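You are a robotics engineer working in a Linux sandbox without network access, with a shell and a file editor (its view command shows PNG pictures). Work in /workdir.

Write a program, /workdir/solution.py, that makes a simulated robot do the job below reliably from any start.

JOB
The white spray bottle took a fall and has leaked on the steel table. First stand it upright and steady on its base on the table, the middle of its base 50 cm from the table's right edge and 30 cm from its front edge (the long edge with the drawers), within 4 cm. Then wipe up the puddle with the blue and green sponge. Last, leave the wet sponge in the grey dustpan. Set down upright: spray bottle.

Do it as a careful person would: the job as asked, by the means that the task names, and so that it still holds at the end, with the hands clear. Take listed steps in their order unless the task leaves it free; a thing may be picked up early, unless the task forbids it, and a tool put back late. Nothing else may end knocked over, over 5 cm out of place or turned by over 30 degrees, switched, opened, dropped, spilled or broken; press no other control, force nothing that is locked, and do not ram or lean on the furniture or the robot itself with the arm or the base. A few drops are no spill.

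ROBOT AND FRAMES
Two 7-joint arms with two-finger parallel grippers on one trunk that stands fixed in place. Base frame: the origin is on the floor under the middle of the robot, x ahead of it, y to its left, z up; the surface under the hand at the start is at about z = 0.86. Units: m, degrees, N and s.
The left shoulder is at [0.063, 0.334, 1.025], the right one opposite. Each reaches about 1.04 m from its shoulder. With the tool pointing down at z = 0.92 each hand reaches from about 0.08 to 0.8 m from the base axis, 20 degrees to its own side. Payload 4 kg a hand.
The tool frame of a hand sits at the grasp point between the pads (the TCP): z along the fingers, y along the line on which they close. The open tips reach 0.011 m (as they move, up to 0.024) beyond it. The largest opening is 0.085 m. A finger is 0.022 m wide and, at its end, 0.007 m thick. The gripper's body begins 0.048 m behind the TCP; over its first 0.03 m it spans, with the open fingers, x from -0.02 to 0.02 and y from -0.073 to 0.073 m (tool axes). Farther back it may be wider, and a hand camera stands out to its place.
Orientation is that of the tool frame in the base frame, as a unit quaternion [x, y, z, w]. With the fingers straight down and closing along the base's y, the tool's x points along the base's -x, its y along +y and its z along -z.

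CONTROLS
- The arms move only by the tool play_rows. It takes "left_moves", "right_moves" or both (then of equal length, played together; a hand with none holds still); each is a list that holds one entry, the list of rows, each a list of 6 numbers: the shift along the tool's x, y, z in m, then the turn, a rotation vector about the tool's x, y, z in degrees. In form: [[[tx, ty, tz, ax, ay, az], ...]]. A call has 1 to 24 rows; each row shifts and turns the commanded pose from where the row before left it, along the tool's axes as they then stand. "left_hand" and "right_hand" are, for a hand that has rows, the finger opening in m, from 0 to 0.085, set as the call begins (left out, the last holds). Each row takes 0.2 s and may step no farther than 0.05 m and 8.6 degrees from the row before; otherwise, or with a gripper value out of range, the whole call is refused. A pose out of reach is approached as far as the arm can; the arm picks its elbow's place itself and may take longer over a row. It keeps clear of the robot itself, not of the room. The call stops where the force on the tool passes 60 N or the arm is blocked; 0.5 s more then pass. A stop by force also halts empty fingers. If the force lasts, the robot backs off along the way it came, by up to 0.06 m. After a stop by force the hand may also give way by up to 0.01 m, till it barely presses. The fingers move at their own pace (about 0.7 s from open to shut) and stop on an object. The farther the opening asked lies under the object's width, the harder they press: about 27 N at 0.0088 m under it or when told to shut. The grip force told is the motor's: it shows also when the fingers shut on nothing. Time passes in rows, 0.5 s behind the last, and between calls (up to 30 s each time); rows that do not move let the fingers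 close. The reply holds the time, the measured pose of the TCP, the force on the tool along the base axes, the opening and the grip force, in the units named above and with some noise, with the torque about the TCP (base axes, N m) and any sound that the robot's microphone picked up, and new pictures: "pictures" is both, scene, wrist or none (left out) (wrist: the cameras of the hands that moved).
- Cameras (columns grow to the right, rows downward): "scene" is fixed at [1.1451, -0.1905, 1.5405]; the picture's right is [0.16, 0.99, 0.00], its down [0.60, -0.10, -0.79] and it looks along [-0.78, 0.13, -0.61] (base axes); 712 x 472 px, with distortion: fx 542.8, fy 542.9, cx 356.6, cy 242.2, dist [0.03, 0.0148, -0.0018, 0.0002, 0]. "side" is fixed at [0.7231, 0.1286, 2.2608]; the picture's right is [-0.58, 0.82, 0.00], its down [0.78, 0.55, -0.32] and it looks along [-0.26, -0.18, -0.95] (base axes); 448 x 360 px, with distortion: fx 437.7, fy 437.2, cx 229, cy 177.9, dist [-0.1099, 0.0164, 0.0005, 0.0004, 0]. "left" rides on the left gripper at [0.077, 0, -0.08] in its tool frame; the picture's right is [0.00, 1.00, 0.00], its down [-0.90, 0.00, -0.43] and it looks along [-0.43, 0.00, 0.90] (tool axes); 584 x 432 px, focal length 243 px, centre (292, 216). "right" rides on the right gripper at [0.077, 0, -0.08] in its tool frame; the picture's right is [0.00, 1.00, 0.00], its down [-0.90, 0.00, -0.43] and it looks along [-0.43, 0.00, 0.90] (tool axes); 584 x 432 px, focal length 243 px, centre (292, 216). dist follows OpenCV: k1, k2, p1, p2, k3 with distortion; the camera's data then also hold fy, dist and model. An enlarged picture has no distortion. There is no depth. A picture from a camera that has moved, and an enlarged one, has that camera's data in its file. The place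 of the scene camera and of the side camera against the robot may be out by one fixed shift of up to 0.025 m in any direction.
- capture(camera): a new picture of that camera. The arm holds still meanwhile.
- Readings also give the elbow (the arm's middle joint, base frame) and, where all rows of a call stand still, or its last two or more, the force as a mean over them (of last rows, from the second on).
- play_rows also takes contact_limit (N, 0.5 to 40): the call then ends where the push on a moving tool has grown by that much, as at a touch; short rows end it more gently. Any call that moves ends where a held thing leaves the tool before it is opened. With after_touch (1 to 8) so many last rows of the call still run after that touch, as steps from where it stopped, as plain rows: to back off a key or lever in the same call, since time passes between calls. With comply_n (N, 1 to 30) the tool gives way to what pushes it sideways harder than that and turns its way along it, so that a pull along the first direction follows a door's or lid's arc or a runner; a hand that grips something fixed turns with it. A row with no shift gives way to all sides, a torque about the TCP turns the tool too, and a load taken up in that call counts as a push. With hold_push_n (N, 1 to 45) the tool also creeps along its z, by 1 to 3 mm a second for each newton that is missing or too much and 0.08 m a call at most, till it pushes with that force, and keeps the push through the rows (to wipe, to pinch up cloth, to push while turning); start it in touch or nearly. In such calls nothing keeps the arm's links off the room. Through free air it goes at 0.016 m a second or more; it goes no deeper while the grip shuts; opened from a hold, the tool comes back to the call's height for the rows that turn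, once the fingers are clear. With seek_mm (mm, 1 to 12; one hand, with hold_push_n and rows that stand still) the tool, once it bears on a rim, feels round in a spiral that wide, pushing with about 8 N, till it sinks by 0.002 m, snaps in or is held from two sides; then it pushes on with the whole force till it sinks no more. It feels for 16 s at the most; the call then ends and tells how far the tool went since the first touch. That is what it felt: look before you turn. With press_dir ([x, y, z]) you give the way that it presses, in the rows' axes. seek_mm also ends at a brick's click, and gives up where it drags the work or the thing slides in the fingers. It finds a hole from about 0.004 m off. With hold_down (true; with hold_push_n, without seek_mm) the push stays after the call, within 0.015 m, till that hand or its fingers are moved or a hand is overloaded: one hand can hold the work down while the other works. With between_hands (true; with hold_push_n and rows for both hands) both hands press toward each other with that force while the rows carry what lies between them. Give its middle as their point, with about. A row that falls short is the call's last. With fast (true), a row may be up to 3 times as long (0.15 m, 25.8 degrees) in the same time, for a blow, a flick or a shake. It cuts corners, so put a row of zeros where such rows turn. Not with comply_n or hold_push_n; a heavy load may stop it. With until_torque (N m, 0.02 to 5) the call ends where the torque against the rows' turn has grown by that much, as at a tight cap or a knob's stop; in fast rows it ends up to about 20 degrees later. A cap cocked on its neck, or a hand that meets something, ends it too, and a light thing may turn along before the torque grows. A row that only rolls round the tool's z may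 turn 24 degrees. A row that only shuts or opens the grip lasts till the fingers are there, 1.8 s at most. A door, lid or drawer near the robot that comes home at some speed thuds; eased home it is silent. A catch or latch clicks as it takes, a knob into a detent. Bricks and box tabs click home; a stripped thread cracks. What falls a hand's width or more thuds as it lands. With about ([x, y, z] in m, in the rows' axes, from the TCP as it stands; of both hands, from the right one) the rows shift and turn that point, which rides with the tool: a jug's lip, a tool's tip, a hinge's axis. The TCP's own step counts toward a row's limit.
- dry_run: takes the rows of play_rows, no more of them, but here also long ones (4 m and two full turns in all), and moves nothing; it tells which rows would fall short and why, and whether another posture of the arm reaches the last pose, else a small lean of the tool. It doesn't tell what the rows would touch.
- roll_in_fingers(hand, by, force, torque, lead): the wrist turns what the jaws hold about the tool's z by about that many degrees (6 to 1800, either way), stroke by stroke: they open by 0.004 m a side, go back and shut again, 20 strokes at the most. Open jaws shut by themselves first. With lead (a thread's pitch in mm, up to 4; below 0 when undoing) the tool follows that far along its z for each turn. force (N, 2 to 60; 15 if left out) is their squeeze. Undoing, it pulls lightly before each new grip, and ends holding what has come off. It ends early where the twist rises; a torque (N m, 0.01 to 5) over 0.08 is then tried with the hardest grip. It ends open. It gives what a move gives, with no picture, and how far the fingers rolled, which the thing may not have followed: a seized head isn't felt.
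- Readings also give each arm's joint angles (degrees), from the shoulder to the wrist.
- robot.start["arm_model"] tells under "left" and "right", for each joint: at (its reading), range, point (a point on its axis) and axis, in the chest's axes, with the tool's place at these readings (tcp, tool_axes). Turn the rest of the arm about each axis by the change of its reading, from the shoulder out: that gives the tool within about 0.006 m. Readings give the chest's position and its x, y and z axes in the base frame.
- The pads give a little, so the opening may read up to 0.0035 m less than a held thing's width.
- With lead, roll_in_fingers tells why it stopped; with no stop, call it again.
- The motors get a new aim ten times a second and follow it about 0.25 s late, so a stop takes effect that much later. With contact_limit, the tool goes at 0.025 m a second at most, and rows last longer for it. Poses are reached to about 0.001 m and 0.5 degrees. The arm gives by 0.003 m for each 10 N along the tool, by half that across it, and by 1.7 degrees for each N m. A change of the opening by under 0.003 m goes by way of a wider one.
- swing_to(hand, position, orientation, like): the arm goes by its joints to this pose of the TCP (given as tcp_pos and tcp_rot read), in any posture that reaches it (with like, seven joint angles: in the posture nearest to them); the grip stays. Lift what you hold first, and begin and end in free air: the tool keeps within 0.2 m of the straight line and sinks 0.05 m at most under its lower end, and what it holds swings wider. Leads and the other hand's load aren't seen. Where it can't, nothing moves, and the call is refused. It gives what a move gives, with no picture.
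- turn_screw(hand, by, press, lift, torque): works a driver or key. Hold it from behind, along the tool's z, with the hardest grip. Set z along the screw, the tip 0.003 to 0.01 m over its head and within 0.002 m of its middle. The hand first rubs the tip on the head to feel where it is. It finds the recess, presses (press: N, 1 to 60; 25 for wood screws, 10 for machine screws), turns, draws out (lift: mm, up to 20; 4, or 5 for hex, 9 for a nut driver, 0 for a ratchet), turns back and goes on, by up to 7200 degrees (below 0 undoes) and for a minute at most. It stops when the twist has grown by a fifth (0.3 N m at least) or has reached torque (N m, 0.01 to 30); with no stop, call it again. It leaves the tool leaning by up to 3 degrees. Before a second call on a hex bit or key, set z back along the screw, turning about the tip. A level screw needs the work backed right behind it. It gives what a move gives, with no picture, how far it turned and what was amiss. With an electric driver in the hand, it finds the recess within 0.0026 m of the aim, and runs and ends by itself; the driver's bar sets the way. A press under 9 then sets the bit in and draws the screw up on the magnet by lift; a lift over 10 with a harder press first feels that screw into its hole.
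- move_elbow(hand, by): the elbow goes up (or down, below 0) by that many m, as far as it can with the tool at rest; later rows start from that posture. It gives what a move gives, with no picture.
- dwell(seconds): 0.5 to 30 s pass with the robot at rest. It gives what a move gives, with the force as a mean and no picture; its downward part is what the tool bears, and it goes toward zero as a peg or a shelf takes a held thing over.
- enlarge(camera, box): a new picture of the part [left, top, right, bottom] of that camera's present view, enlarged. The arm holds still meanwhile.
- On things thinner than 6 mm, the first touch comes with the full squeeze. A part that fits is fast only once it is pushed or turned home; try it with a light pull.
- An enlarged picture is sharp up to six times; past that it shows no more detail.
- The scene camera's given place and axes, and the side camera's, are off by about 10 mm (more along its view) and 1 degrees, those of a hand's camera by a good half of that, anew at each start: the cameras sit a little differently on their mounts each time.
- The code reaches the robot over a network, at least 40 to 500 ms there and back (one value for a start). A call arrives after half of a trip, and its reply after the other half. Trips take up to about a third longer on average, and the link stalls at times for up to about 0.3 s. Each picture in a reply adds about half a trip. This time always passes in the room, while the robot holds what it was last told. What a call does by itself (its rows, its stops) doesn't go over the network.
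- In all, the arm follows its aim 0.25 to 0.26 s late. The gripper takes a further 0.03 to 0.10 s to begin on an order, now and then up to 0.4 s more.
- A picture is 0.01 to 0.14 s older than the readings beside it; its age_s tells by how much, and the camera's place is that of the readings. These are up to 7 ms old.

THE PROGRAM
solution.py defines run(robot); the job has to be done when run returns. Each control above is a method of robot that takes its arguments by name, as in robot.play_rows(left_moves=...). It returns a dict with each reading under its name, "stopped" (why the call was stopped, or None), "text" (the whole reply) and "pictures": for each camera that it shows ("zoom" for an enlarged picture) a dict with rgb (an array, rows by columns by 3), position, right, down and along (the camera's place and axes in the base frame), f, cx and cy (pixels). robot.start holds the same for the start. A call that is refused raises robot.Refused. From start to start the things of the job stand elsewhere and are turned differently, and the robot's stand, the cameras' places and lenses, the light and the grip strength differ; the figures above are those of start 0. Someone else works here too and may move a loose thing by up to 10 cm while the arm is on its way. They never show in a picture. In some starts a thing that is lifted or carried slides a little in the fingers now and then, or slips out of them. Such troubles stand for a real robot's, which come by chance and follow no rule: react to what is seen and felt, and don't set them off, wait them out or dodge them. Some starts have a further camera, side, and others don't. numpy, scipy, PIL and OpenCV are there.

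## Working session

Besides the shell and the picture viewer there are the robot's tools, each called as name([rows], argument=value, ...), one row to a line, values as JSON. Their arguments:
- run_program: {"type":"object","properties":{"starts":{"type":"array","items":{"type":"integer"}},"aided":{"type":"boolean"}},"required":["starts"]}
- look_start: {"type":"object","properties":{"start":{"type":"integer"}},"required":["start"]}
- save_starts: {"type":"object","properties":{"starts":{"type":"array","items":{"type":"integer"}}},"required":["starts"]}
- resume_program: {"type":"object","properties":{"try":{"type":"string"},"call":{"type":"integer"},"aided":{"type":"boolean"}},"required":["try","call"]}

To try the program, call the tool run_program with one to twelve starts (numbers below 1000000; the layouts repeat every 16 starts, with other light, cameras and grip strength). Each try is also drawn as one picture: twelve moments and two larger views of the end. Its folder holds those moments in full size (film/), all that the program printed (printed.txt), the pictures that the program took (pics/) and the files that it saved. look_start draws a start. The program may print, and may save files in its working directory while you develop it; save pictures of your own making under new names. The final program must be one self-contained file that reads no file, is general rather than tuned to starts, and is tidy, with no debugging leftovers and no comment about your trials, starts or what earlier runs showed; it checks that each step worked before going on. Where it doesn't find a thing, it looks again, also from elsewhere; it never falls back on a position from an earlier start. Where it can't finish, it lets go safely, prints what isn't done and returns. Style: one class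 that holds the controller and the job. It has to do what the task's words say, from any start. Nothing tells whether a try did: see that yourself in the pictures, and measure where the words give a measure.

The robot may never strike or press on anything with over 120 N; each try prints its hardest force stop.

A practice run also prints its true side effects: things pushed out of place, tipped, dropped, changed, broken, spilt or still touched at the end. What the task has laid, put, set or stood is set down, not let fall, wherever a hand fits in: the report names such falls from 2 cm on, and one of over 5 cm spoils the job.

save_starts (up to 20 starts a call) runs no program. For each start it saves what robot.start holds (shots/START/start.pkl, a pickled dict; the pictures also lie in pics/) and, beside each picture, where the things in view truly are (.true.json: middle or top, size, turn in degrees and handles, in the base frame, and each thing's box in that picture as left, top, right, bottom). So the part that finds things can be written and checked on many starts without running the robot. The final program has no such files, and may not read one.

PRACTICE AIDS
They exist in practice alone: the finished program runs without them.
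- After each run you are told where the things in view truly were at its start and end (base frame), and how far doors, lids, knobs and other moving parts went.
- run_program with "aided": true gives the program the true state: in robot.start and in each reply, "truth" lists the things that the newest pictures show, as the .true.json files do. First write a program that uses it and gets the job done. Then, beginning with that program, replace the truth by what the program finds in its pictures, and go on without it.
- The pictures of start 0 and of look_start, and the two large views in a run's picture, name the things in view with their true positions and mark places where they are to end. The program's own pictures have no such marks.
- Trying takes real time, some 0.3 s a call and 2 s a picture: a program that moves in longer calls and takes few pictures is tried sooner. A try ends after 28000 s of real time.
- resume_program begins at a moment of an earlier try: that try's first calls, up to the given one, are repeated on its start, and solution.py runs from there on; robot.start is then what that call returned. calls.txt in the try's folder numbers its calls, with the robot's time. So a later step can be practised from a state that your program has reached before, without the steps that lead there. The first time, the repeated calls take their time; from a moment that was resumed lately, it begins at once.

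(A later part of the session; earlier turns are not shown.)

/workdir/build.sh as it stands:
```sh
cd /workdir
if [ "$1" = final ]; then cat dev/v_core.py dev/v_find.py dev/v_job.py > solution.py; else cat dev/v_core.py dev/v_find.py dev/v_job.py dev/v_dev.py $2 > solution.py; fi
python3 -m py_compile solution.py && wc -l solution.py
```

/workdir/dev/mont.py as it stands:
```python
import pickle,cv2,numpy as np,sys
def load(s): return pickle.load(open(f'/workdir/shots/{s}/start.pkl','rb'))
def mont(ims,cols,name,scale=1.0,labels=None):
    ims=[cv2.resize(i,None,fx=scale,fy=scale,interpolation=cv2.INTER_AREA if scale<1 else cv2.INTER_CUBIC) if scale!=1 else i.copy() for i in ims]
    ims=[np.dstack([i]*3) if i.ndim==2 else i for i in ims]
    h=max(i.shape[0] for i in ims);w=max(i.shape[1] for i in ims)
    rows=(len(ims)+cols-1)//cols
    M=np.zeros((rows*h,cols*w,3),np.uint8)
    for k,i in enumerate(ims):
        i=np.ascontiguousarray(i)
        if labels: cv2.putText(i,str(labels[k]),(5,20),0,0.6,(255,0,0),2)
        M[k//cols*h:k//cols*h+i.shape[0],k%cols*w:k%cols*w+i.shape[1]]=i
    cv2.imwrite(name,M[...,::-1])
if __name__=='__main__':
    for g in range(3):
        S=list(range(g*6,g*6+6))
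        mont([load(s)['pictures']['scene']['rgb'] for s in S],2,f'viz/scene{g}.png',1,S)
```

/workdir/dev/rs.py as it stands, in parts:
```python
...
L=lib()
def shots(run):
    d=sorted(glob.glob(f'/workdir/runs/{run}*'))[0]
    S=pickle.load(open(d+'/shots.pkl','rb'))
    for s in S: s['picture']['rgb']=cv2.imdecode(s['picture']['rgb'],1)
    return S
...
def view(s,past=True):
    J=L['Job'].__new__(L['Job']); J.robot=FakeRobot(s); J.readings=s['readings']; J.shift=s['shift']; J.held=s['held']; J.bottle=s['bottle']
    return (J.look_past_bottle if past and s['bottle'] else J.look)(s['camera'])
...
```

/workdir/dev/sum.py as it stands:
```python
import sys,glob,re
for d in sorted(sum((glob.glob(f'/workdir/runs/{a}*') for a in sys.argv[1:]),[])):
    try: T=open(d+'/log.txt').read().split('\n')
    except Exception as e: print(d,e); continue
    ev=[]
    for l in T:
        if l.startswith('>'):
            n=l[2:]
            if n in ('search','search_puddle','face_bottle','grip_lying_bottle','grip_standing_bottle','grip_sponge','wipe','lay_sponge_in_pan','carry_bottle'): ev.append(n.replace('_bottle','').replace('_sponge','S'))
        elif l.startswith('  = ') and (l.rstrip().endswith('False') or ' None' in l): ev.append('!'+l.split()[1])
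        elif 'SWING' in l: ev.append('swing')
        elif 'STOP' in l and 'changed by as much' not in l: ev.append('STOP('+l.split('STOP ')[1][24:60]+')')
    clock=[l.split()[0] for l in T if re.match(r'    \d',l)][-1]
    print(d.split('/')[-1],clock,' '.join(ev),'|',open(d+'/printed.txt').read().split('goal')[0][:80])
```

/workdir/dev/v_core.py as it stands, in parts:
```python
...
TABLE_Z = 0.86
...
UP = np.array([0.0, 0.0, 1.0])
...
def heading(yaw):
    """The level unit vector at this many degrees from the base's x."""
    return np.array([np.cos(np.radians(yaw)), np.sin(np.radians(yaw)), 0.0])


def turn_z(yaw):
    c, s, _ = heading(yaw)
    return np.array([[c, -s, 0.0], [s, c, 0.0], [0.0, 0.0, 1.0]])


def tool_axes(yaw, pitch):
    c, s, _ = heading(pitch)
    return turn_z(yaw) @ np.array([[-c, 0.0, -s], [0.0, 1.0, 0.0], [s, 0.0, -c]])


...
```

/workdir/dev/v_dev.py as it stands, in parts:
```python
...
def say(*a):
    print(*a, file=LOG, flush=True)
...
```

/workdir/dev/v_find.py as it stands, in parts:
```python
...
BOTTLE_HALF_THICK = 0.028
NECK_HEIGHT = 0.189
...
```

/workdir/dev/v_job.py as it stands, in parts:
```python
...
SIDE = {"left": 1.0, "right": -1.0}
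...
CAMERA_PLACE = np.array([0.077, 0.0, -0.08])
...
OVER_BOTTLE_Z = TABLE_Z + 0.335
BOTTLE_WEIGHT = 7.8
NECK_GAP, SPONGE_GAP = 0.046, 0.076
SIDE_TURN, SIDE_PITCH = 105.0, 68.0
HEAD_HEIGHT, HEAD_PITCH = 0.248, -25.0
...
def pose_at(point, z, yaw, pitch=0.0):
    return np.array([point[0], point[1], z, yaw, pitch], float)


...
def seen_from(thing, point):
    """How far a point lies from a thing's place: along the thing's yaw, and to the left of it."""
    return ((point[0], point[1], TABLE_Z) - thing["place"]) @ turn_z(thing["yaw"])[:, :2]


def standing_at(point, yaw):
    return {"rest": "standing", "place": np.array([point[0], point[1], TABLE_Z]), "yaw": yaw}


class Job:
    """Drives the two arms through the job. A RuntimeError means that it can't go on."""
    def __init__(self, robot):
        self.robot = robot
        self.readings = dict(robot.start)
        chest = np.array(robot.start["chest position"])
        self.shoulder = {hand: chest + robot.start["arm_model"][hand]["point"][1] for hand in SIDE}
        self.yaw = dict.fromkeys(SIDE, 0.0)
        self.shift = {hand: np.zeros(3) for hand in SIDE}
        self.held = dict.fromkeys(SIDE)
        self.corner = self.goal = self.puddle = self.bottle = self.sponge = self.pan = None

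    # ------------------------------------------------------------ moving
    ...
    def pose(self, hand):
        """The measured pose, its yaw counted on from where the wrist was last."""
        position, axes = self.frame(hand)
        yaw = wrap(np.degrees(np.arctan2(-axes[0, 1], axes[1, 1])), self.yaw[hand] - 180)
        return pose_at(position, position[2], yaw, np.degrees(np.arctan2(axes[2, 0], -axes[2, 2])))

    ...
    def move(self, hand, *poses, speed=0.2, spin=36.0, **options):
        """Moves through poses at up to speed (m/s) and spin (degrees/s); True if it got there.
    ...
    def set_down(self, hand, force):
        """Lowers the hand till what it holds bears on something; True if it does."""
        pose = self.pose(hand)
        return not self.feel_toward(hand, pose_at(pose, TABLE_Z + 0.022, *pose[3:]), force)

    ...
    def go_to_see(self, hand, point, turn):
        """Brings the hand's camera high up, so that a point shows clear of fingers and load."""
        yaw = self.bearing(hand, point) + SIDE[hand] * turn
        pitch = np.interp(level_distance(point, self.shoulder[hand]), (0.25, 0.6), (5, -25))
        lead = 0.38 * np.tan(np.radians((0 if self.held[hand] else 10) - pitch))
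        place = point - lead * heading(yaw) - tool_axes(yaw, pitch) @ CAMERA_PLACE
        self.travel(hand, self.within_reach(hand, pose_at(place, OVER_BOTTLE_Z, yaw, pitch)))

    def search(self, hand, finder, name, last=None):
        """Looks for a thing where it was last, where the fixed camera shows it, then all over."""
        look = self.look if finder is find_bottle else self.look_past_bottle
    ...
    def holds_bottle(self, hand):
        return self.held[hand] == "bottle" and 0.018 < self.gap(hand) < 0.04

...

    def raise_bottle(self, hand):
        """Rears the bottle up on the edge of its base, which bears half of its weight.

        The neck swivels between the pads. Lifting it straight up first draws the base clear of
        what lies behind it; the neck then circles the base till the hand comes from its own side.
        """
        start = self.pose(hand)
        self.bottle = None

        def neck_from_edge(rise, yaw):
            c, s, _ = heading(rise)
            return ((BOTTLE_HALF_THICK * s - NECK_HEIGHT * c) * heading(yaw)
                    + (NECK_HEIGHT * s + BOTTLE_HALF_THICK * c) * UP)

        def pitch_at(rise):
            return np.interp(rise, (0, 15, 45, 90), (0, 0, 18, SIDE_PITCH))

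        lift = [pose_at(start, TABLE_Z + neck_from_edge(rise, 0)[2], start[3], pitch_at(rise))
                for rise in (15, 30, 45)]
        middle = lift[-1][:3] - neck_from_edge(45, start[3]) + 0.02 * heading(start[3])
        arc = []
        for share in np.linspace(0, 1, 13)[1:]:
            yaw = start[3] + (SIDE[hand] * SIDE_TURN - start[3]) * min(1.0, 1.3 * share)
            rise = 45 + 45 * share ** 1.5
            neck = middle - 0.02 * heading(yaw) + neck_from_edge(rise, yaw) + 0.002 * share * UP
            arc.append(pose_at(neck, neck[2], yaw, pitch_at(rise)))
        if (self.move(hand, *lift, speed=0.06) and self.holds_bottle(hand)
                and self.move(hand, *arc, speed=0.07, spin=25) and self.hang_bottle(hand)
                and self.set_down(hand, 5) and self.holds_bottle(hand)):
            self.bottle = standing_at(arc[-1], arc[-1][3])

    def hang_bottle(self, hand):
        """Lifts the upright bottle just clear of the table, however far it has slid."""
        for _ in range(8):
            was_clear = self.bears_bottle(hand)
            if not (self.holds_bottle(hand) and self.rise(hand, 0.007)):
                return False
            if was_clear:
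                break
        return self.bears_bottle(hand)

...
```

```bash
cd /workdir; python3 - <<'EOF'
p='dev/v_job.py'; s=open(p).read()
a=s.index('    def raise_bottle('); b=s.index('    def hang_bottle(')
s=s[:a]+'''    def raise_bottle(self, hand):
        """Rears the bottle up on the edge of its base, which bears half of its weight.

        The neck swivels between the pads. The first half of the rise draws the base clear of what
        lies behind it, though after a slip no nearer to the table's edge than the first time.
        The neck then circles the base till the hand comes from its own side.
        """
        def neck_from_edge(rise, yaw):
            c, s, _ = heading(rise)
            return ((BOTTLE_HALF_THICK * s - NECK_HEIGHT * c) * heading(yaw)
                    + (NECK_HEIGHT * s + BOTTLE_HALF_THICK * c) * UP)

        def neck_pose(edge, rise, yaw):
            neck = edge + neck_from_edge(rise, yaw)
            return pose_at(neck, neck[2], yaw, np.interp(rise, (15, 45, 90), (0, 18, SIDE_PITCH)))

        start = self.pose(hand)
        along = heading(start[3])
        edge = np.array([*start[:2], TABLE_Z]) + NECK_HEIGHT * along
        self.bottle = None
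        if self.pivot is None:
            self.pivot = edge - BASE_DRAW * along
        draw = np.clip((edge - self.pivot) @ along, 0, BASE_DRAW) * along
        lift = [neck_pose(edge - share * draw, rise, start[3])
                for rise, share in ((15, 0.18), (30, 0.52), (45, 1.0))]
        middle, arc = edge - draw + 0.02 * along, []
        for share in np.linspace(0, 1, 13)[1:]:
            yaw = start[3] + (SIDE[hand] * SIDE_TURN - start[3]) * min(1.0, 1.3 * share)
            edge = middle - 0.02 * heading(yaw) + 0.002 * share * UP
            arc.append(neck_pose(edge, 45 + 45 * share ** 1.5, yaw))
        if (self.move(hand, *lift, speed=0.06) and self.holds_bottle(hand)
                and self.move(hand, *arc, speed=0.07, spin=25) and self.hang_bottle(hand)
                and self.set_down(hand, 5) and self.holds_bottle(hand)):
            self.bottle = standing_at(arc[-1], arc[-1][3])

'''+s[b:]
s=s.replace("BOTTLE_WEIGHT = 7.8\n","BOTTLE_WEIGHT = 7.8\nBASE_DRAW = 0.075\n")
s=s.replace("        self.corner = self.goal = self.puddle = self.bottle = self.sponge = self.pan = None\n",
"        self.corner = self.goal = self.pivot = None\n        self.bottle = self.sponge = self.puddle = self.pan = None\n")
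s=s.replace('''        place = point - lead * heading(yaw) - tool_axes(yaw, pitch) @ CAMERA_PLACE
''','''        place = point - lead * heading(yaw) - tool_axes(yaw, pitch) @ CAMERA_PLACE
        if self.held[hand]:
            inward = np.maximum(0.08 - seen_from(self.corner, place), 0)
            place += turn_z(self.corner["yaw"])[:, :2] @ inward
''')
s=s.replace('''        """Brings the hand's camera high up, so that a point shows clear of fingers and load."""''','''        """Brings the hand's camera high up, so that a point shows clear of fingers and load.

        A load stays over the table.
        """''')
open(p,'w').write(s)
EOF
cat > dev/v_fault.py <<'EOF'


import os
FAULTS = ["moved", "slip_lift", "slip_look", "slip_pan", "slip_wipe", "slip_rear"]
for _k in range(99):
    try:
        os.mkdir(f"/tmp/fault{_k}"); FAULT = FAULTS[_k % len(FAULTS)]; break
    except FileExistsError: pass
print("FAULT", FAULT); say("FAULT", FAULT)
_fired = {}
def once(name, n=1):
    _fired[name] = _fired.get(name, 0) + 1
    return _fired[name] <= n
_play = Job.play
def _faulty_play(self, hand, rows, gap=None, **options):
    names = [f.name for f in traceback.extract_stack()]
    ok = _play(self, hand, rows, gap, **options)
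    fire = (FAULT == "slip_lift" and "wipe" in names and "travel" in names
            or FAULT == "slip_look" and "wet_points" in names
            or FAULT == "slip_pan" and "lay_sponge_in_pan" in names and "travel" in names
            or FAULT == "slip_wipe" and "draw_to" in names and not once("w", 2))
    if fire and once("fault") or FAULT == "slip_rear" and "raise_bottle" in names and once("fault", 3):
        say("FAULT fired"); g = 0.0 if hand == "left" else 0.036
        _play(self, hand, [[0.0] * 6] * 3, 0.085)
        if FAULT == "slip_wipe": _play(self, hand, [[0, 0, -0.04, 0, 0, 0]])
        _play(self, hand, [[0.0] * 6] * 3, g)
        return False
    return ok
Job.play = _faulty_play
if FAULT == "moved":
    def _offset(f, name, d, skip=0):
        def g(*a, **k):
            r = f(*a, **k)
            if r is not None and not once(name + "s", skip) and once(name):
                r["place"] = r["place"] + (*d, 0); say("FAULT offset", name)
            return r
        g.__name__ = f.__name__
        return g
    find_bottle = _offset(find_bottle, "b", (0.05, -0.08))
    find_sponge = _offset(find_sponge, "s", (-0.06, 0.07), 1)
    find_pan = _offset(find_pan, "p", (-0.07, 0.07), 1)
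EOF
rm -rf /tmp/fault*; sh build.sh dev dev/v_fault.py
```

```text
1337 solution.py
```

run_program(starts=[46,45,42,43,44,57], aided=true)

```text
start 46: the program ran to its end; ended at 223 s after 109 calls; force stops 0; side effects: none; picture: runs/017_start46/film.png
truly, at the start (base frame, m): spray bottle middle [0.47, 0.178, 0.888], turned -75.0 degrees; buffer table top [0.7, 0.26, 0.86], turned -90.0 degrees; sponge middle [0.49, -0.361, 0.876]; dustpan top [0.73, -0.324, 0.865], turned -90.0 degrees; spray bottle trigger middle [0.373, 0.191, 0.888], turned to -0.0 degrees (shut 0.0, open 20.0)
truly, at the end (base frame, m): spray bottle middle [0.604, 0.053, 0.995], turned 16.0 degrees; buffer table top [0.7, 0.26, 0.86], turned -90.0 degrees; sponge middle [0.726, -0.327, 0.88]; dustpan top [0.73, -0.324, 0.865], turned -90.0 degrees; spray bottle trigger middle [0.569, 0.043, 1.085], turned to -0.0 degrees (shut 0.0, open 20.0)
truly, parts that move: spray bottle trigger turns from 0 (shut) to 20 (open) degrees: -0 at the start, -0 to -0 on the way, -0 at the end; supply drawer slides from 0 (shut) to 360 (open) mm: 0 at the start, 0 to 0 on the way, 0 at the end; tool drawer slides from 0 (shut) to 360 (open) mm: 0 at the start, 0 to 0 on the way, 0 at the end; kitchen scale tare button slides from 0 (shut) to 2 (open) mm: -0 at the start, -0 to -0 on the way, -0 at the end
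FAULT slip_look
goal [0.605 0.054 0.86 ] bottle <standing [0.604 0.05 ] 104.1 sc 2055.76 {1: -0.0,

start 45: the program ran to its end; ended at 230 s after 117 calls; force stops 0; side effects: none; picture: runs/017_start45/film.png
truly, at the start (base frame, m): spray bottle middle [0.47, 0.143, 0.888], turned -75.0 degrees; buffer table top [0.7, 0.21, 0.86], turned -90.0 degrees; sponge middle [0.457, -0.257, 0.876]; dustpan top [0.73, -0.359, 0.865], turned -90.0 degrees; spray bottle trigger middle [0.373, 0.156, 0.888], turned to -0.0 degrees (shut 0.0, open 20.0)
truly, at the end (base frame, m): spray bottle middle [0.613, 0.0, 0.995], turned 13.0 degrees; buffer table top [0.7, 0.21, 0.86], turned -90.0 degrees; sponge middle [0.733, -0.363, 0.88]; dustpan top [0.73, -0.359, 0.865], turned -90.0 degrees; spray bottle trigger middle [0.578, -0.008, 1.085], turned to -0.0 degrees (shut 0.0, open 20.0)
truly, parts that move: spray bottle trigger turns from 0 (shut) to 20 (open) degrees: -0 at the start, -0 to -0 on the way, -0 at the end; supply drawer slides from 0 (shut) to 360 (open) mm: 0 at the start, 0 to 0 on the way, 0 at the end; kitchen scale tare button slides from 0 (shut) to 2 (open) mm: -0 at the start, -0 to -0 on the way, -0 at the end
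FAULT slip_wipe
goal [0.612 0.    0.86 ] bottle <standing [ 0.617 -0.003] 101.9 sc 1807.43 {1: -0.

start 42: the program ran to its end; ended at 244 s after 113 calls; force stops 0; side effects: none; picture: runs/017_start42/film.png
truly, at the start (base frame, m): spray bottle middle [0.47, 0.186, 0.888], turned -75.0 degrees; buffer table top [0.7, 0.21, 0.86], turned -90.0 degrees; sponge middle [0.448, -0.405, 0.876]; dustpan top [0.672, -0.252, 0.865], turned 96.0 degrees; spray bottle trigger middle [0.373, 0.199, 0.888], turned to -0.0 degrees (shut 0.0, open 20.0); dustpan middle [0.676, -0.29, 0.892], turned 96.0 degrees; tape measure middle [0.681, 0.214, 0.893], turned 1.0 degrees
truly, at the end (base frame, m): spray bottle middle [0.606, 0.0, 0.995], turned 14.0 degrees; buffer table top [0.7, 0.21, 0.86], turned -90.0 degrees; sponge middle [0.672, -0.252, 0.88]; dustpan top [0.672, -0.252, 0.865], turned 96.0 degrees; spray bottle trigger middle [0.571, -0.009, 1.085], turned to -0.0 degrees (shut 0.0, open 20.0)
truly, parts that move: spray bottle trigger turns from 0 (shut) to 20 (open) degrees: -0 at the start, -0 to -0 on the way, -0 at the end; supply drawer slides from 0 (shut) to 360 (open) mm: 0 at the start, 0 to 0 on the way, 0 at the end; tool drawer slides from 0 (shut) to 360 (open) mm: 0 at the start, 0 to 0 on the way, 0 at the end; kitchen scale tare button slides from 0 (shut) to 2 (open) mm: -0 at the start, -0 to -0 on the way, -0 at the end
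FAULT slip_lift
goal [ 0.609 -0.001  0.86 ] bottle <standing [ 0.609 -0.005] 107.2 sc 1782.87 {1: -0.

start 43: the program ran to its end; ended at 237 s after 115 calls; force stops 0; side effects: none; picture: runs/017_start43/film.png
truly, at the start (base frame, m): spray bottle middle [0.451, 0.222, 0.888], turned -75.0 degrees; buffer table top [0.65, 0.21, 0.86], turned -90.0 degrees; sponge middle [0.363, -0.413, 0.876]; dustpan top [0.711, -0.28, 0.865], turned -90.0 degrees; spray bottle trigger middle [0.354, 0.235, 0.888], turned to -0.0 degrees (shut 0.0, open 20.0); tape measure middle [0.662, 0.25, 0.893], turned 1.0 degrees; dustpan middle [0.711, -0.242, 0.892], turned -90.0 degrees; supply drawer middle [0.425, -0.14, 0.743], slid to 0.0 (shut 0.0, open 0.36)
truly, at the end (base frame, m): spray bottle middle [0.561, -0.004, 0.995], turned 16.0 degrees; buffer table top [0.65, 0.21, 0.86], turned -90.0 degrees; sponge middle [0.715, -0.284, 0.88]; dustpan top [0.711, -0.28, 0.865], turned -90.0 degrees; spray bottle trigger middle [0.526, -0.014, 1.085], turned to -0.0 degrees (shut 0.0, open 20.0); tape measure middle [0.662, 0.25, 0.893], turned 1.0 degrees
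truly, parts that move: spray bottle trigger turns from 0 (shut) to 20 (open) degrees: -0 at the start, -0 to -0 on the way, -0 at the end; supply drawer slides from 0 (shut) to 360 (open) mm: 0 at the start, 0 to 0 on the way, 0 at the end; tool drawer slides from 0 (shut) to 360 (open) mm: 0 at the start, 0 to 0 on the way, 0 at the end; kitchen scale tare button slides from 0 (shut) to 2 (open) mm: -0 at the start, -0 to -0 on the way, -0 at the end
FAULT slip_pan
goal [ 0.563 -0.004  0.86 ] bottle <standing [ 0.564 -0.002] 105.0 sc 1625.15 {1: -0.

start 44: the program ran to its end; ended at 307 s after 137 calls; force stops 0; side effects: none; picture: runs/017_start44/film.png
truly, at the start (base frame, m): spray bottle middle [0.406, 0.272, 0.888], turned -75.0 degrees; buffer table top [0.6, 0.26, 0.86], turned -90.0 degrees; sponge middle [0.392, -0.254, 0.876]; dustpan top [0.628, -0.316, 0.865], turned -103.0 degrees; spray bottle trigger middle [0.309, 0.285, 0.888], turned to -0.0 degrees (shut 0.0, open 20.0); dustpan middle [0.637, -0.279, 0.892], turned -103.0 degrees
truly, at the end (base frame, m): spray bottle middle [0.511, 0.049, 0.995], turned 14.0 degrees; buffer table top [0.6, 0.26, 0.86], turned -90.0 degrees; sponge middle [0.637, -0.32, 0.88]; dustpan top [0.628, -0.316, 0.865], turned -103.0 degrees; spray bottle trigger middle [0.476, 0.04, 1.085], turned to -0.0 degrees (shut 0.0, open 20.0); tape measure middle [0.617, 0.3, 0.893], turned 1.0 degrees; dustpan middle [0.637, -0.279, 0.892], turned -103.0 degrees
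truly, parts that move: spray bottle trigger turns from 0 (shut) to 20 (open) degrees: -0 at the start, -0 to -0 on the way, -0 at the end; supply drawer slides from 0 (shut) to 360 (open) mm: 0 at the start, 0 to 0 on the way, 0 at the end; tool drawer slides from 0 (shut) to 360 (open) mm: 0 at the start, 0 to 0 on the way, 0 at the end; kitchen scale tare button slides from 0 (shut) to 2 (open) mm: -0 at the start, -0 to -0 on the way, -0 at the end
FAULT slip_rear
goal [0.512 0.05  0.86 ] bottle <standing [0.514 0.05 ] 103.5 sc 1573.81 {1: -0.0,

start 57: the program ran to its end; ended at 219 s after 106 calls; force stops 0; side effects: none; picture: runs/017_start57/film.png
truly, at the start (base frame, m): spray bottle middle [0.39, 0.347, 0.887], turned -93.0 degrees; buffer table top [0.7, 0.31, 0.86], turned -90.0 degrees; sponge middle [0.39, -0.189, 0.876]; dustpan top [0.669, -0.18, 0.865], turned -90.0 degrees; spray bottle trigger middle [0.302, 0.388, 0.885], turned to -0.0 degrees (shut 0.0, open 20.0); dustpan middle [0.669, -0.142, 0.892], turned -90.0 degrees; tape measure middle [0.62, 0.35, 0.893], turned 1.0 degrees
truly, at the end (base frame, m): spray bottle middle [0.613, 0.102, 0.995], turned 15.0 degrees; buffer table top [0.7, 0.31, 0.86], turned -90.0 degrees; sponge middle [0.658, -0.182, 0.88]; dustpan top [0.669, -0.18, 0.865], turned -90.0 degrees; spray bottle trigger middle [0.577, 0.092, 1.085], turned to -0.0 degrees (shut 0.0, open 20.0); tape measure middle [0.62, 0.35, 0.893], turned 1.0 degrees
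truly, parts that move: spray bottle trigger turns from 0 (shut) to 20 (open) degrees: -0 at the start, -0 to -0 on the way, -0 at the end; supply drawer slides from 0 (shut) to 360 (open) mm: 0 at the start, 0 to 0 on the way, 0 at the end; tool drawer slides from 0 (shut) to 360 (open) mm: 0 at the start, 0 to 0 on the way, 0 at the end; kitchen scale tare button slides from 0 (shut) to 2 (open) mm: -0 at the start, -0 to -0 on the way, -0 at the end
FAULT moved
goal [0.612 0.1   0.86 ] bottle <standing [0.616 0.097] 105.3 sc 1646.25 {1: -0.0,
```

```bash
cd /workdir; python3 dev/sum.py 017 | cut -c1-420; for r in 46 45 42 43 44 57; do echo "== $r"; grep -n -E "FAULT|find_sponge|find_bottle|find_pan|wet_points|= wipe" runs/017_start$r/log.txt | sed -E 's/\{.*//' | cut -c1-110 | tr '\n' ';' | cut -c1-2200; echo; done
```

```text
017_start42 244.0 swing grip_lying face grip_standing carry face gripS wipe !SHORT !wipe gripS wipe search layS_in_pan search face | FAULT slip_lift

017_start43 236.9 swing grip_lying face grip_standing carry face gripS wipe search layS_in_pan !SHORT !lay_sponge_in_pan !SHORT gripS search layS_in_pan search face | FAULT slip_pan

017_start44 307.0 swing grip_lying !SHORT grip_lying !SHORT grip_lying !SHORT grip_lying face grip_standing carry face gripS wipe search layS_in_pan search face | FAULT slip_rear

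017_start45 230.3 swing !find_pan grip_lying face grip_standing carry face gripS wipe !SHORT !wipe gripS wipe search layS_in_pan search face | FAULT slip_wipe

017_start46 222.8 swing !find_pan grip_lying face grip_standing carry face gripS wipe !SHORT gripS search layS_in_pan search face | FAULT slip_look

017_start57 218.8 grip_lying !grip_lying_bottle grip_lying face grip_standing carry face swing gripS gripS wipe search layS_in_pan !lay_sponge_in_pan search layS_in_pan search face | FAULT moved

== 46
1:FAULT slip_look;29:  = find_sponge <flat [ 0.486 -0.359] 136.9 sc 3828.73 ;30:  = find_pan None 1.31s;32:  = find_bottle <lying [0.415 0.162] 14.4 sc 911.65 ;39:  = find_bottle <lying [0.417 0.162] 14.7 sc 2812.52 ;69:  = find_bottle <standing [0.545 0.187] 101.9 sc 1859.72 ;106:  = find_bottle <standing [0.604 0.049] 104.1 sc 2011.09 ;113:  = find_sponge <flat [ 0.485 -0.359] 137.5 sc 1339.95 ;117:  = find_sponge <flat [ 0.488 -0.359] 137.2 sc 7903.03 ;120:  = find_sponge <flat [ 0.488 -0.359] 137.5 sc 14198.23 ;141:  = wipe True ;142:> wet_points;144:FAULT fired;151:  = wet_points [] ;158:  = find_sponge <flat [ 0.481 -0.113] 2.2 sc 3536.16 ;162:  = find_sponge <flat [ 0.482 -0.113] 1.9 sc 7903.78 ;165:  = find_sponge <flat [ 0.483 -0.113] 3.1 sc 13853.04 ;171:  = find_pan < [ 0.713 -0.344] 270.5 sc 0.00 > 0.55s;174:  = find_pan < [ 0.727 -0.326] 270.0 sc 0.00 > 0.47s;189:  = find_pan < [ 0.725 -0.323] 270.0 sc 0.00 > 0.38s;192:  = find_sponge <flat [ 0.722 -0.326] 160.9 sc 1694.14 ;200:  = find_bottle <standing [0.604 0.05 ] 104.1 sc 2055.76 ;

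== 45
1:FAULT slip_wipe;29:  = find_sponge <flat [ 0.456 -0.257] -4.1 sc 4630.00 ;30:  = find_pan None 1.21s;32:  = find_bottle <lying [0.417 0.128] 15.0 sc 915.38 ;39:  = find_bottle <lying [0.417 0.127] 15.0 sc 2742.57 ;69:  = find_bottle <standing [0.544 0.151] 103.8 sc 1698.85 ;107:  = find_bottle <standing [ 0.617 -0.003] 103.1 sc 1894.49 ;114:  = find_sponge <flat [ 0.458 -0.257] -3.1 sc 1718.23 ;118:  = find_sponge <flat [ 0.456 -0.257] -3.4 sc 8096.44 ;121:  = find_sponge <flat [ 0.456 -0.257] -3.8 sc 13426.15 ;133:FAULT fired;139:  = wipe False ;145:  = find_sponge <flat [ 0.444 -0.223] -0.3 sc 4539.32 ;149:  = find_sponge <flat [ 0.443 -0.224] -0.6 sc 7709.05 ;152:  = find_sponge <flat [ 0.443 -0.224] -0.3 sc 13260.93 ;173:  = wipe True ;174:> wet_points;179:  = wet_points [] ;184:  = find_pan < [ 0.718 -0.367] 271.0 sc 0.00 > 0.43s;187:  = find_pan < [ 0.732 -0.361] 268.5 sc 0.00 > 0.53s;202:  = find_pan < [ 0.734 -0.36 ] 270.0 sc 0.00 > 0.41s;205:  = find_sponge <flat [ 0.737 -0.364] 157.5 sc 1646.08 ;213:  = find_bottle <standing [ 0.617 -0.003] 101.9 sc 1807.43 ;

== 42
1:FAULT slip_lift;29:  = find_sponge <flat [ 0.445 -0.408] 33.1 sc 5694.21 ;30:  = find_pan < [ 0.667 -0.252] 96.5 sc 0.00 > 1.47s;32:  = find_bottle <lying [0.417 0.169] 14.4 sc 705.43 ;39:  = find_bottle <lying [0.417 0.169] 15.3 sc 2369.62 ;69:  = find_bottle <standing [0.544 0.197] 104.7 sc 1455.30 ;108:  = find_bottle <standing [ 0.609 -0.005] 106.6 sc 1718.28 ;115:  = find_sponge <flat [ 0.443 -0.407] 32.5 sc 1554.93 ;120:  = find_sponge <flat [ 0.449 -0.403] 32.5 sc 9061.14 ;123:  = find_sponge <flat [ 0.449 -0.403] 32.8 sc 15523.01 ;129:FAULT fired;134:  = wipe False ;140:  = find_sponge <flat [ 0.427 -0.307] 103.8 sc 3475.16 ;144:  = find_sponge <flat [ 0.428 -0.307] 103.4 sc 8710.54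 ;147:  = find_sponge <flat [ 0.428 -0.307] 103.1 sc 15336.57 ;168:  = wipe True ;169:> wet_points;174:  = wet_points [] ;180:  = find_pan < [ 0.67  -0.251] 96.0 sc 0.00 > 0.55s;195:  = find_pan < [ 0.67  -0.251] 96.0 sc 0.00 > 0.53s;198:  = find_sponge <flat [ 0.672 -0.255] 167.5 sc 1598.64 ;206:  = find_bottle <standing [ 0.609 -0.005] 107.2 sc 1782.87 ;

== 43
1:FAULT slip_pan;29:  = find_sponge <flat [ 0.365 -0.419] 168.1 sc 5992.56 ;30:  = find_pan < [ 0.71  -0.283] 270.5 sc 0.00 > 1.42s;32:  = find_bottle <lying [0.402 0.208] 14.7 sc 743.04 ;39:  = find_bottle <lying [0.401 0.206] 15.0 sc 2737.65 ;69:  = find_bottle <standing [0.527 0.242] 100.6 sc 1611.88 ;108:  = find_bottle <standing [ 0.564 -0.002] 105.6 sc 1662.11 ;115:  = find_sponge <flat [ 0.364 -0.419] 168.1 sc 1723.80 ;120:  = find_sponge <flat [ 0.364 -0.412] 167.8 sc 7275.07 ;123:  = find_sponge <flat [ 0.364 -0.413] 167.5 sc 12222.17 ;145:  = wipe True ;146:> wet_points;151:  = wet_points [] ;157:  = find_pan < [ 0.714 -0.285] 269.5 sc 0.00 > 0.52s;161:FAULT fired;172:  = find_sponge <flat [ 0.708 -0.285] 163.1 sc 4512.62 ;176:  = find_sponge <flat [ 0.708 -0.284] 163.8 sc 7055.20 ;179:  = find_sponge <flat [ 0.708 -0.283] 165.0 sc 11563.22 ;186:  = find_pan < [ 0.714 -0.285] 269.5 sc 0.00 > 0.55s;201:  = find_pan < [ 0.714 -0.291] 270.0 sc 0.00 > 0.54s;204:  = find_sponge <flat [ 0.719 -0.29 ] 163.1 sc 1499.16 ;212:  = find_bottle <standing [ 0.564 -0.002] 105.0 sc 1625.15 ;

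== 44
1:FAULT slip_rear;29:  = find_sponge <flat [ 0.391 -0.254] 87.2 sc 5197.29 ;30:  = find_pan < [ 0.628 -0.318] 257.0 sc 0.00 > 1.39s;32:  = find_bottle <lying [0.354 0.258] 15.0 sc 748.69 ;39:  = find_bottle <lying [0.354 0.256] 15.0 sc 2545.29 ;54:FAULT fired;62:  = find_bottle <lying [0.296 0.226] 13.8 sc 1021.51 ;66:  = find_bottle <lying [0.297 0.225] 14.4 sc 2407.19 ;81:FAULT fired;89:  = find_bottle <lying [0.284 0.246] 20.6 sc 1030.62 ;93:  = find_bottle <lying [0.285 0.245] 20.3 sc 2449.22 ;108:FAULT fired;116:  = find_bottle <lying [0.281 0.268] 21.9 sc 1014.49 ;120:  = find_bottle <lying [0.281 0.267] 21.9 sc 2497.35 ;149:  = find_bottle <standing [0.464 0.342] 107.8 sc 1455.39 ;188:  = find_bottle <standing [0.514 0.05 ] 103.8 sc 1512.38 ;195:  = find_sponge <flat [ 0.39  -0.255] 86.9 sc 2060.74 ;199:  = find_sponge <flat [ 0.392 -0.252] 87.2 sc 8072.30 ;202:  = find_sponge <flat [ 0.393 -0.253] 86.9 sc 13786.67 ;224:  = wipe True ;225:> wet_points;230:  = wet_points [] ;236:  = find_pan < [ 0.633 -0.32 ] 256.0 sc 0.00 > 0.59s;251:  = find_pan < [ 0.627 -0.32 ] 256.5 sc 0.00 > 0.46s;254:  = find_sponge <flat [ 0.638 -0.321] 160.3 sc 1631.51 ;262:  = find_bottle <standing [0.514 0.05 ] 103.5 sc 1573.81 ;

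== 57
1:FAULT moved;25:  = find_sponge <flat [ 0.388 -0.189] 129.4 sc 5429.10 ;26:  = find_pan < [ 0.667 -0.182] 270.0 sc 0.00 > 1.36s;28:  = find_bottle <lying [0.335 0.344] -1.2 sc 660.89 ;29:FAULT offset b;36:  = find_bottle <lying [0.337 0.347] 1.9 sc 2249.36 ;41:  = find_bottle <lying [0.335 0.346] -2.2 sc 2429.80 ;71:  = find_bottle <standing [0.464 0.342] 107.5 sc 1602.65 ;110:  = find_bottle <standing [0.616 0.098] 106.6 sc 1697.60 ;119:  = find_sponge <flat [ 0.389 -0.187] 128.8 sc 2592.49 ;120:FAULT offset s;124:  = find_sponge <flat [ 0.388 -0.188] 129.1 sc 5450.38 ;126:  = find_sponge <flat [ 0.388 -0.188] 130.6 sc 5427.66 ;130:  = find_sponge <flat [ 0.389 -0.187] 130.6 sc 8057.90 ;133:  = find_sponge <flat [ 0.389 -0.188] 130.6 sc 13755.43 ;154:  = wipe True ;155:> wet_points;160:  = wet_points [] ;166:  = find_pan < [ 0.669 -0.182] 269.5 sc 0.00 > 0.58s;167:FAULT offset p;179:  = find_pan < [ 0.657 -0.179] 271.5 sc 0.00 > 0.54s;194:  = find_pan < [ 0.667 -0.183] 270.0 sc 0.00 > 0.52s;197:  = find_sponge <flat [ 0.659 -0.181] -5.6 sc 1715.96 ;205:  = find_bottle <standing [0.616 0.097] 105.3 sc 1646.25 ;
```

```bash
cd /workdir; cat > dev/t_dry.py <<'EOF'
import sys; sys.path.insert(0,'/workdir/dev')
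from rs import *
from mont import mont
import re
ims=[];lab=[]
for d in sorted(sum((glob.glob(f'/workdir/runs/{a}*') for a in sys.argv[1:]),[])):
    r=d.split('/')[-1]; S=shots(r)
    m=re.search(r'find_puddle pts\d+ \[([^\]]*)\]',open(d+'/log.txt').read()); mid=[float(a) for a in m[1].split()]
    g=L['level_grid'](mid,0.125,0.001,0.86,180)
    before=[s for s in S if 'survey' in s['stack'] and 'calibrate' not in s['stack'] and s['camera']=='right'][-1]
    after=[s for s in S if 'wet_points' in s['stack']][-2]
    for s in (before,after):
        ims.append(L['sample'](s['picture']['rgb'],L['project'](view(s,False),g))); lab.append(r.split('start')[1] if s is before else '')
mont(ims,6,'/workdir/viz/dry.png',1,lab)
EOF
python3 dev/t_dry.py 016
```

```text
(no output)
```

View /workdir/viz/dry.png

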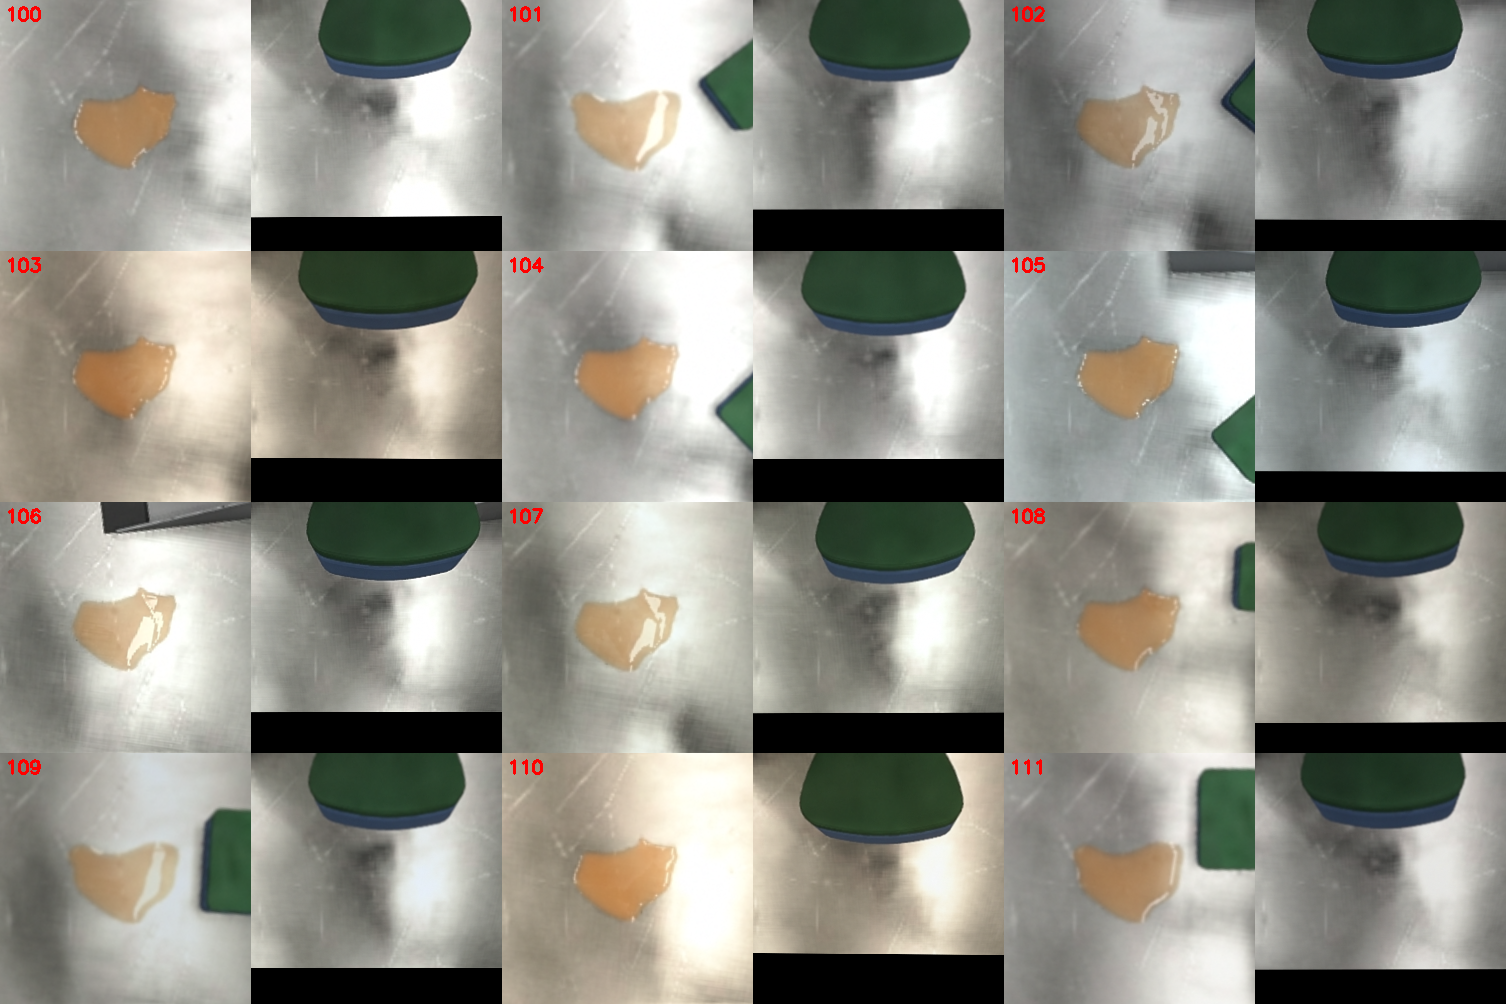

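```bash
cd /workdir; grep -h "find_puddle" runs/01[3-7]*/log.txt | awk '{print $3}' | sort | uniq | tr '\n' ' '; cat > dev/t_end.py <<'EOF'
"""first and last film picture of each run, side by side"""
import sys,glob,cv2; sys.path.insert(0,'/workdir/dev')
from mont import mont
ims=[];lab=[]
for d in sorted(sum((glob.glob(f'/workdir/runs/{a}*') for a in sys.argv[1:]),[])):
    F=sorted(glob.glob(d+'/film/*.png'))
    for f in (F[0],F[-1]):
        im=cv2.imread(f)[...,::-1]; ims.append(cv2.resize(im,(480,int(480*im.shape[0]/im.shape[1])),interpolation=cv2.INTER_AREA)); lab.append(d.split('start')[1] if f==F[0] else '')
mont(ims,4,'/workdir/viz/end.png',1,lab)
EOF
python3 dev/t_end.py 016
```

```text
pts1454 pts1458 pts1459 pts1460 pts1462 pts1464 pts1466 pts1468 pts1469 pts1471 pts1472 pts1477 pts1478 pts1479 pts1481 pts1482 pts1484 pts1485 pts1486 pts1493 pts1495 pts1508 pts1510 pts1516 pts1569 pts1584 pts1586 pts1596 pts1609 pts1615 pts1625 pts1628 pts1636 
```

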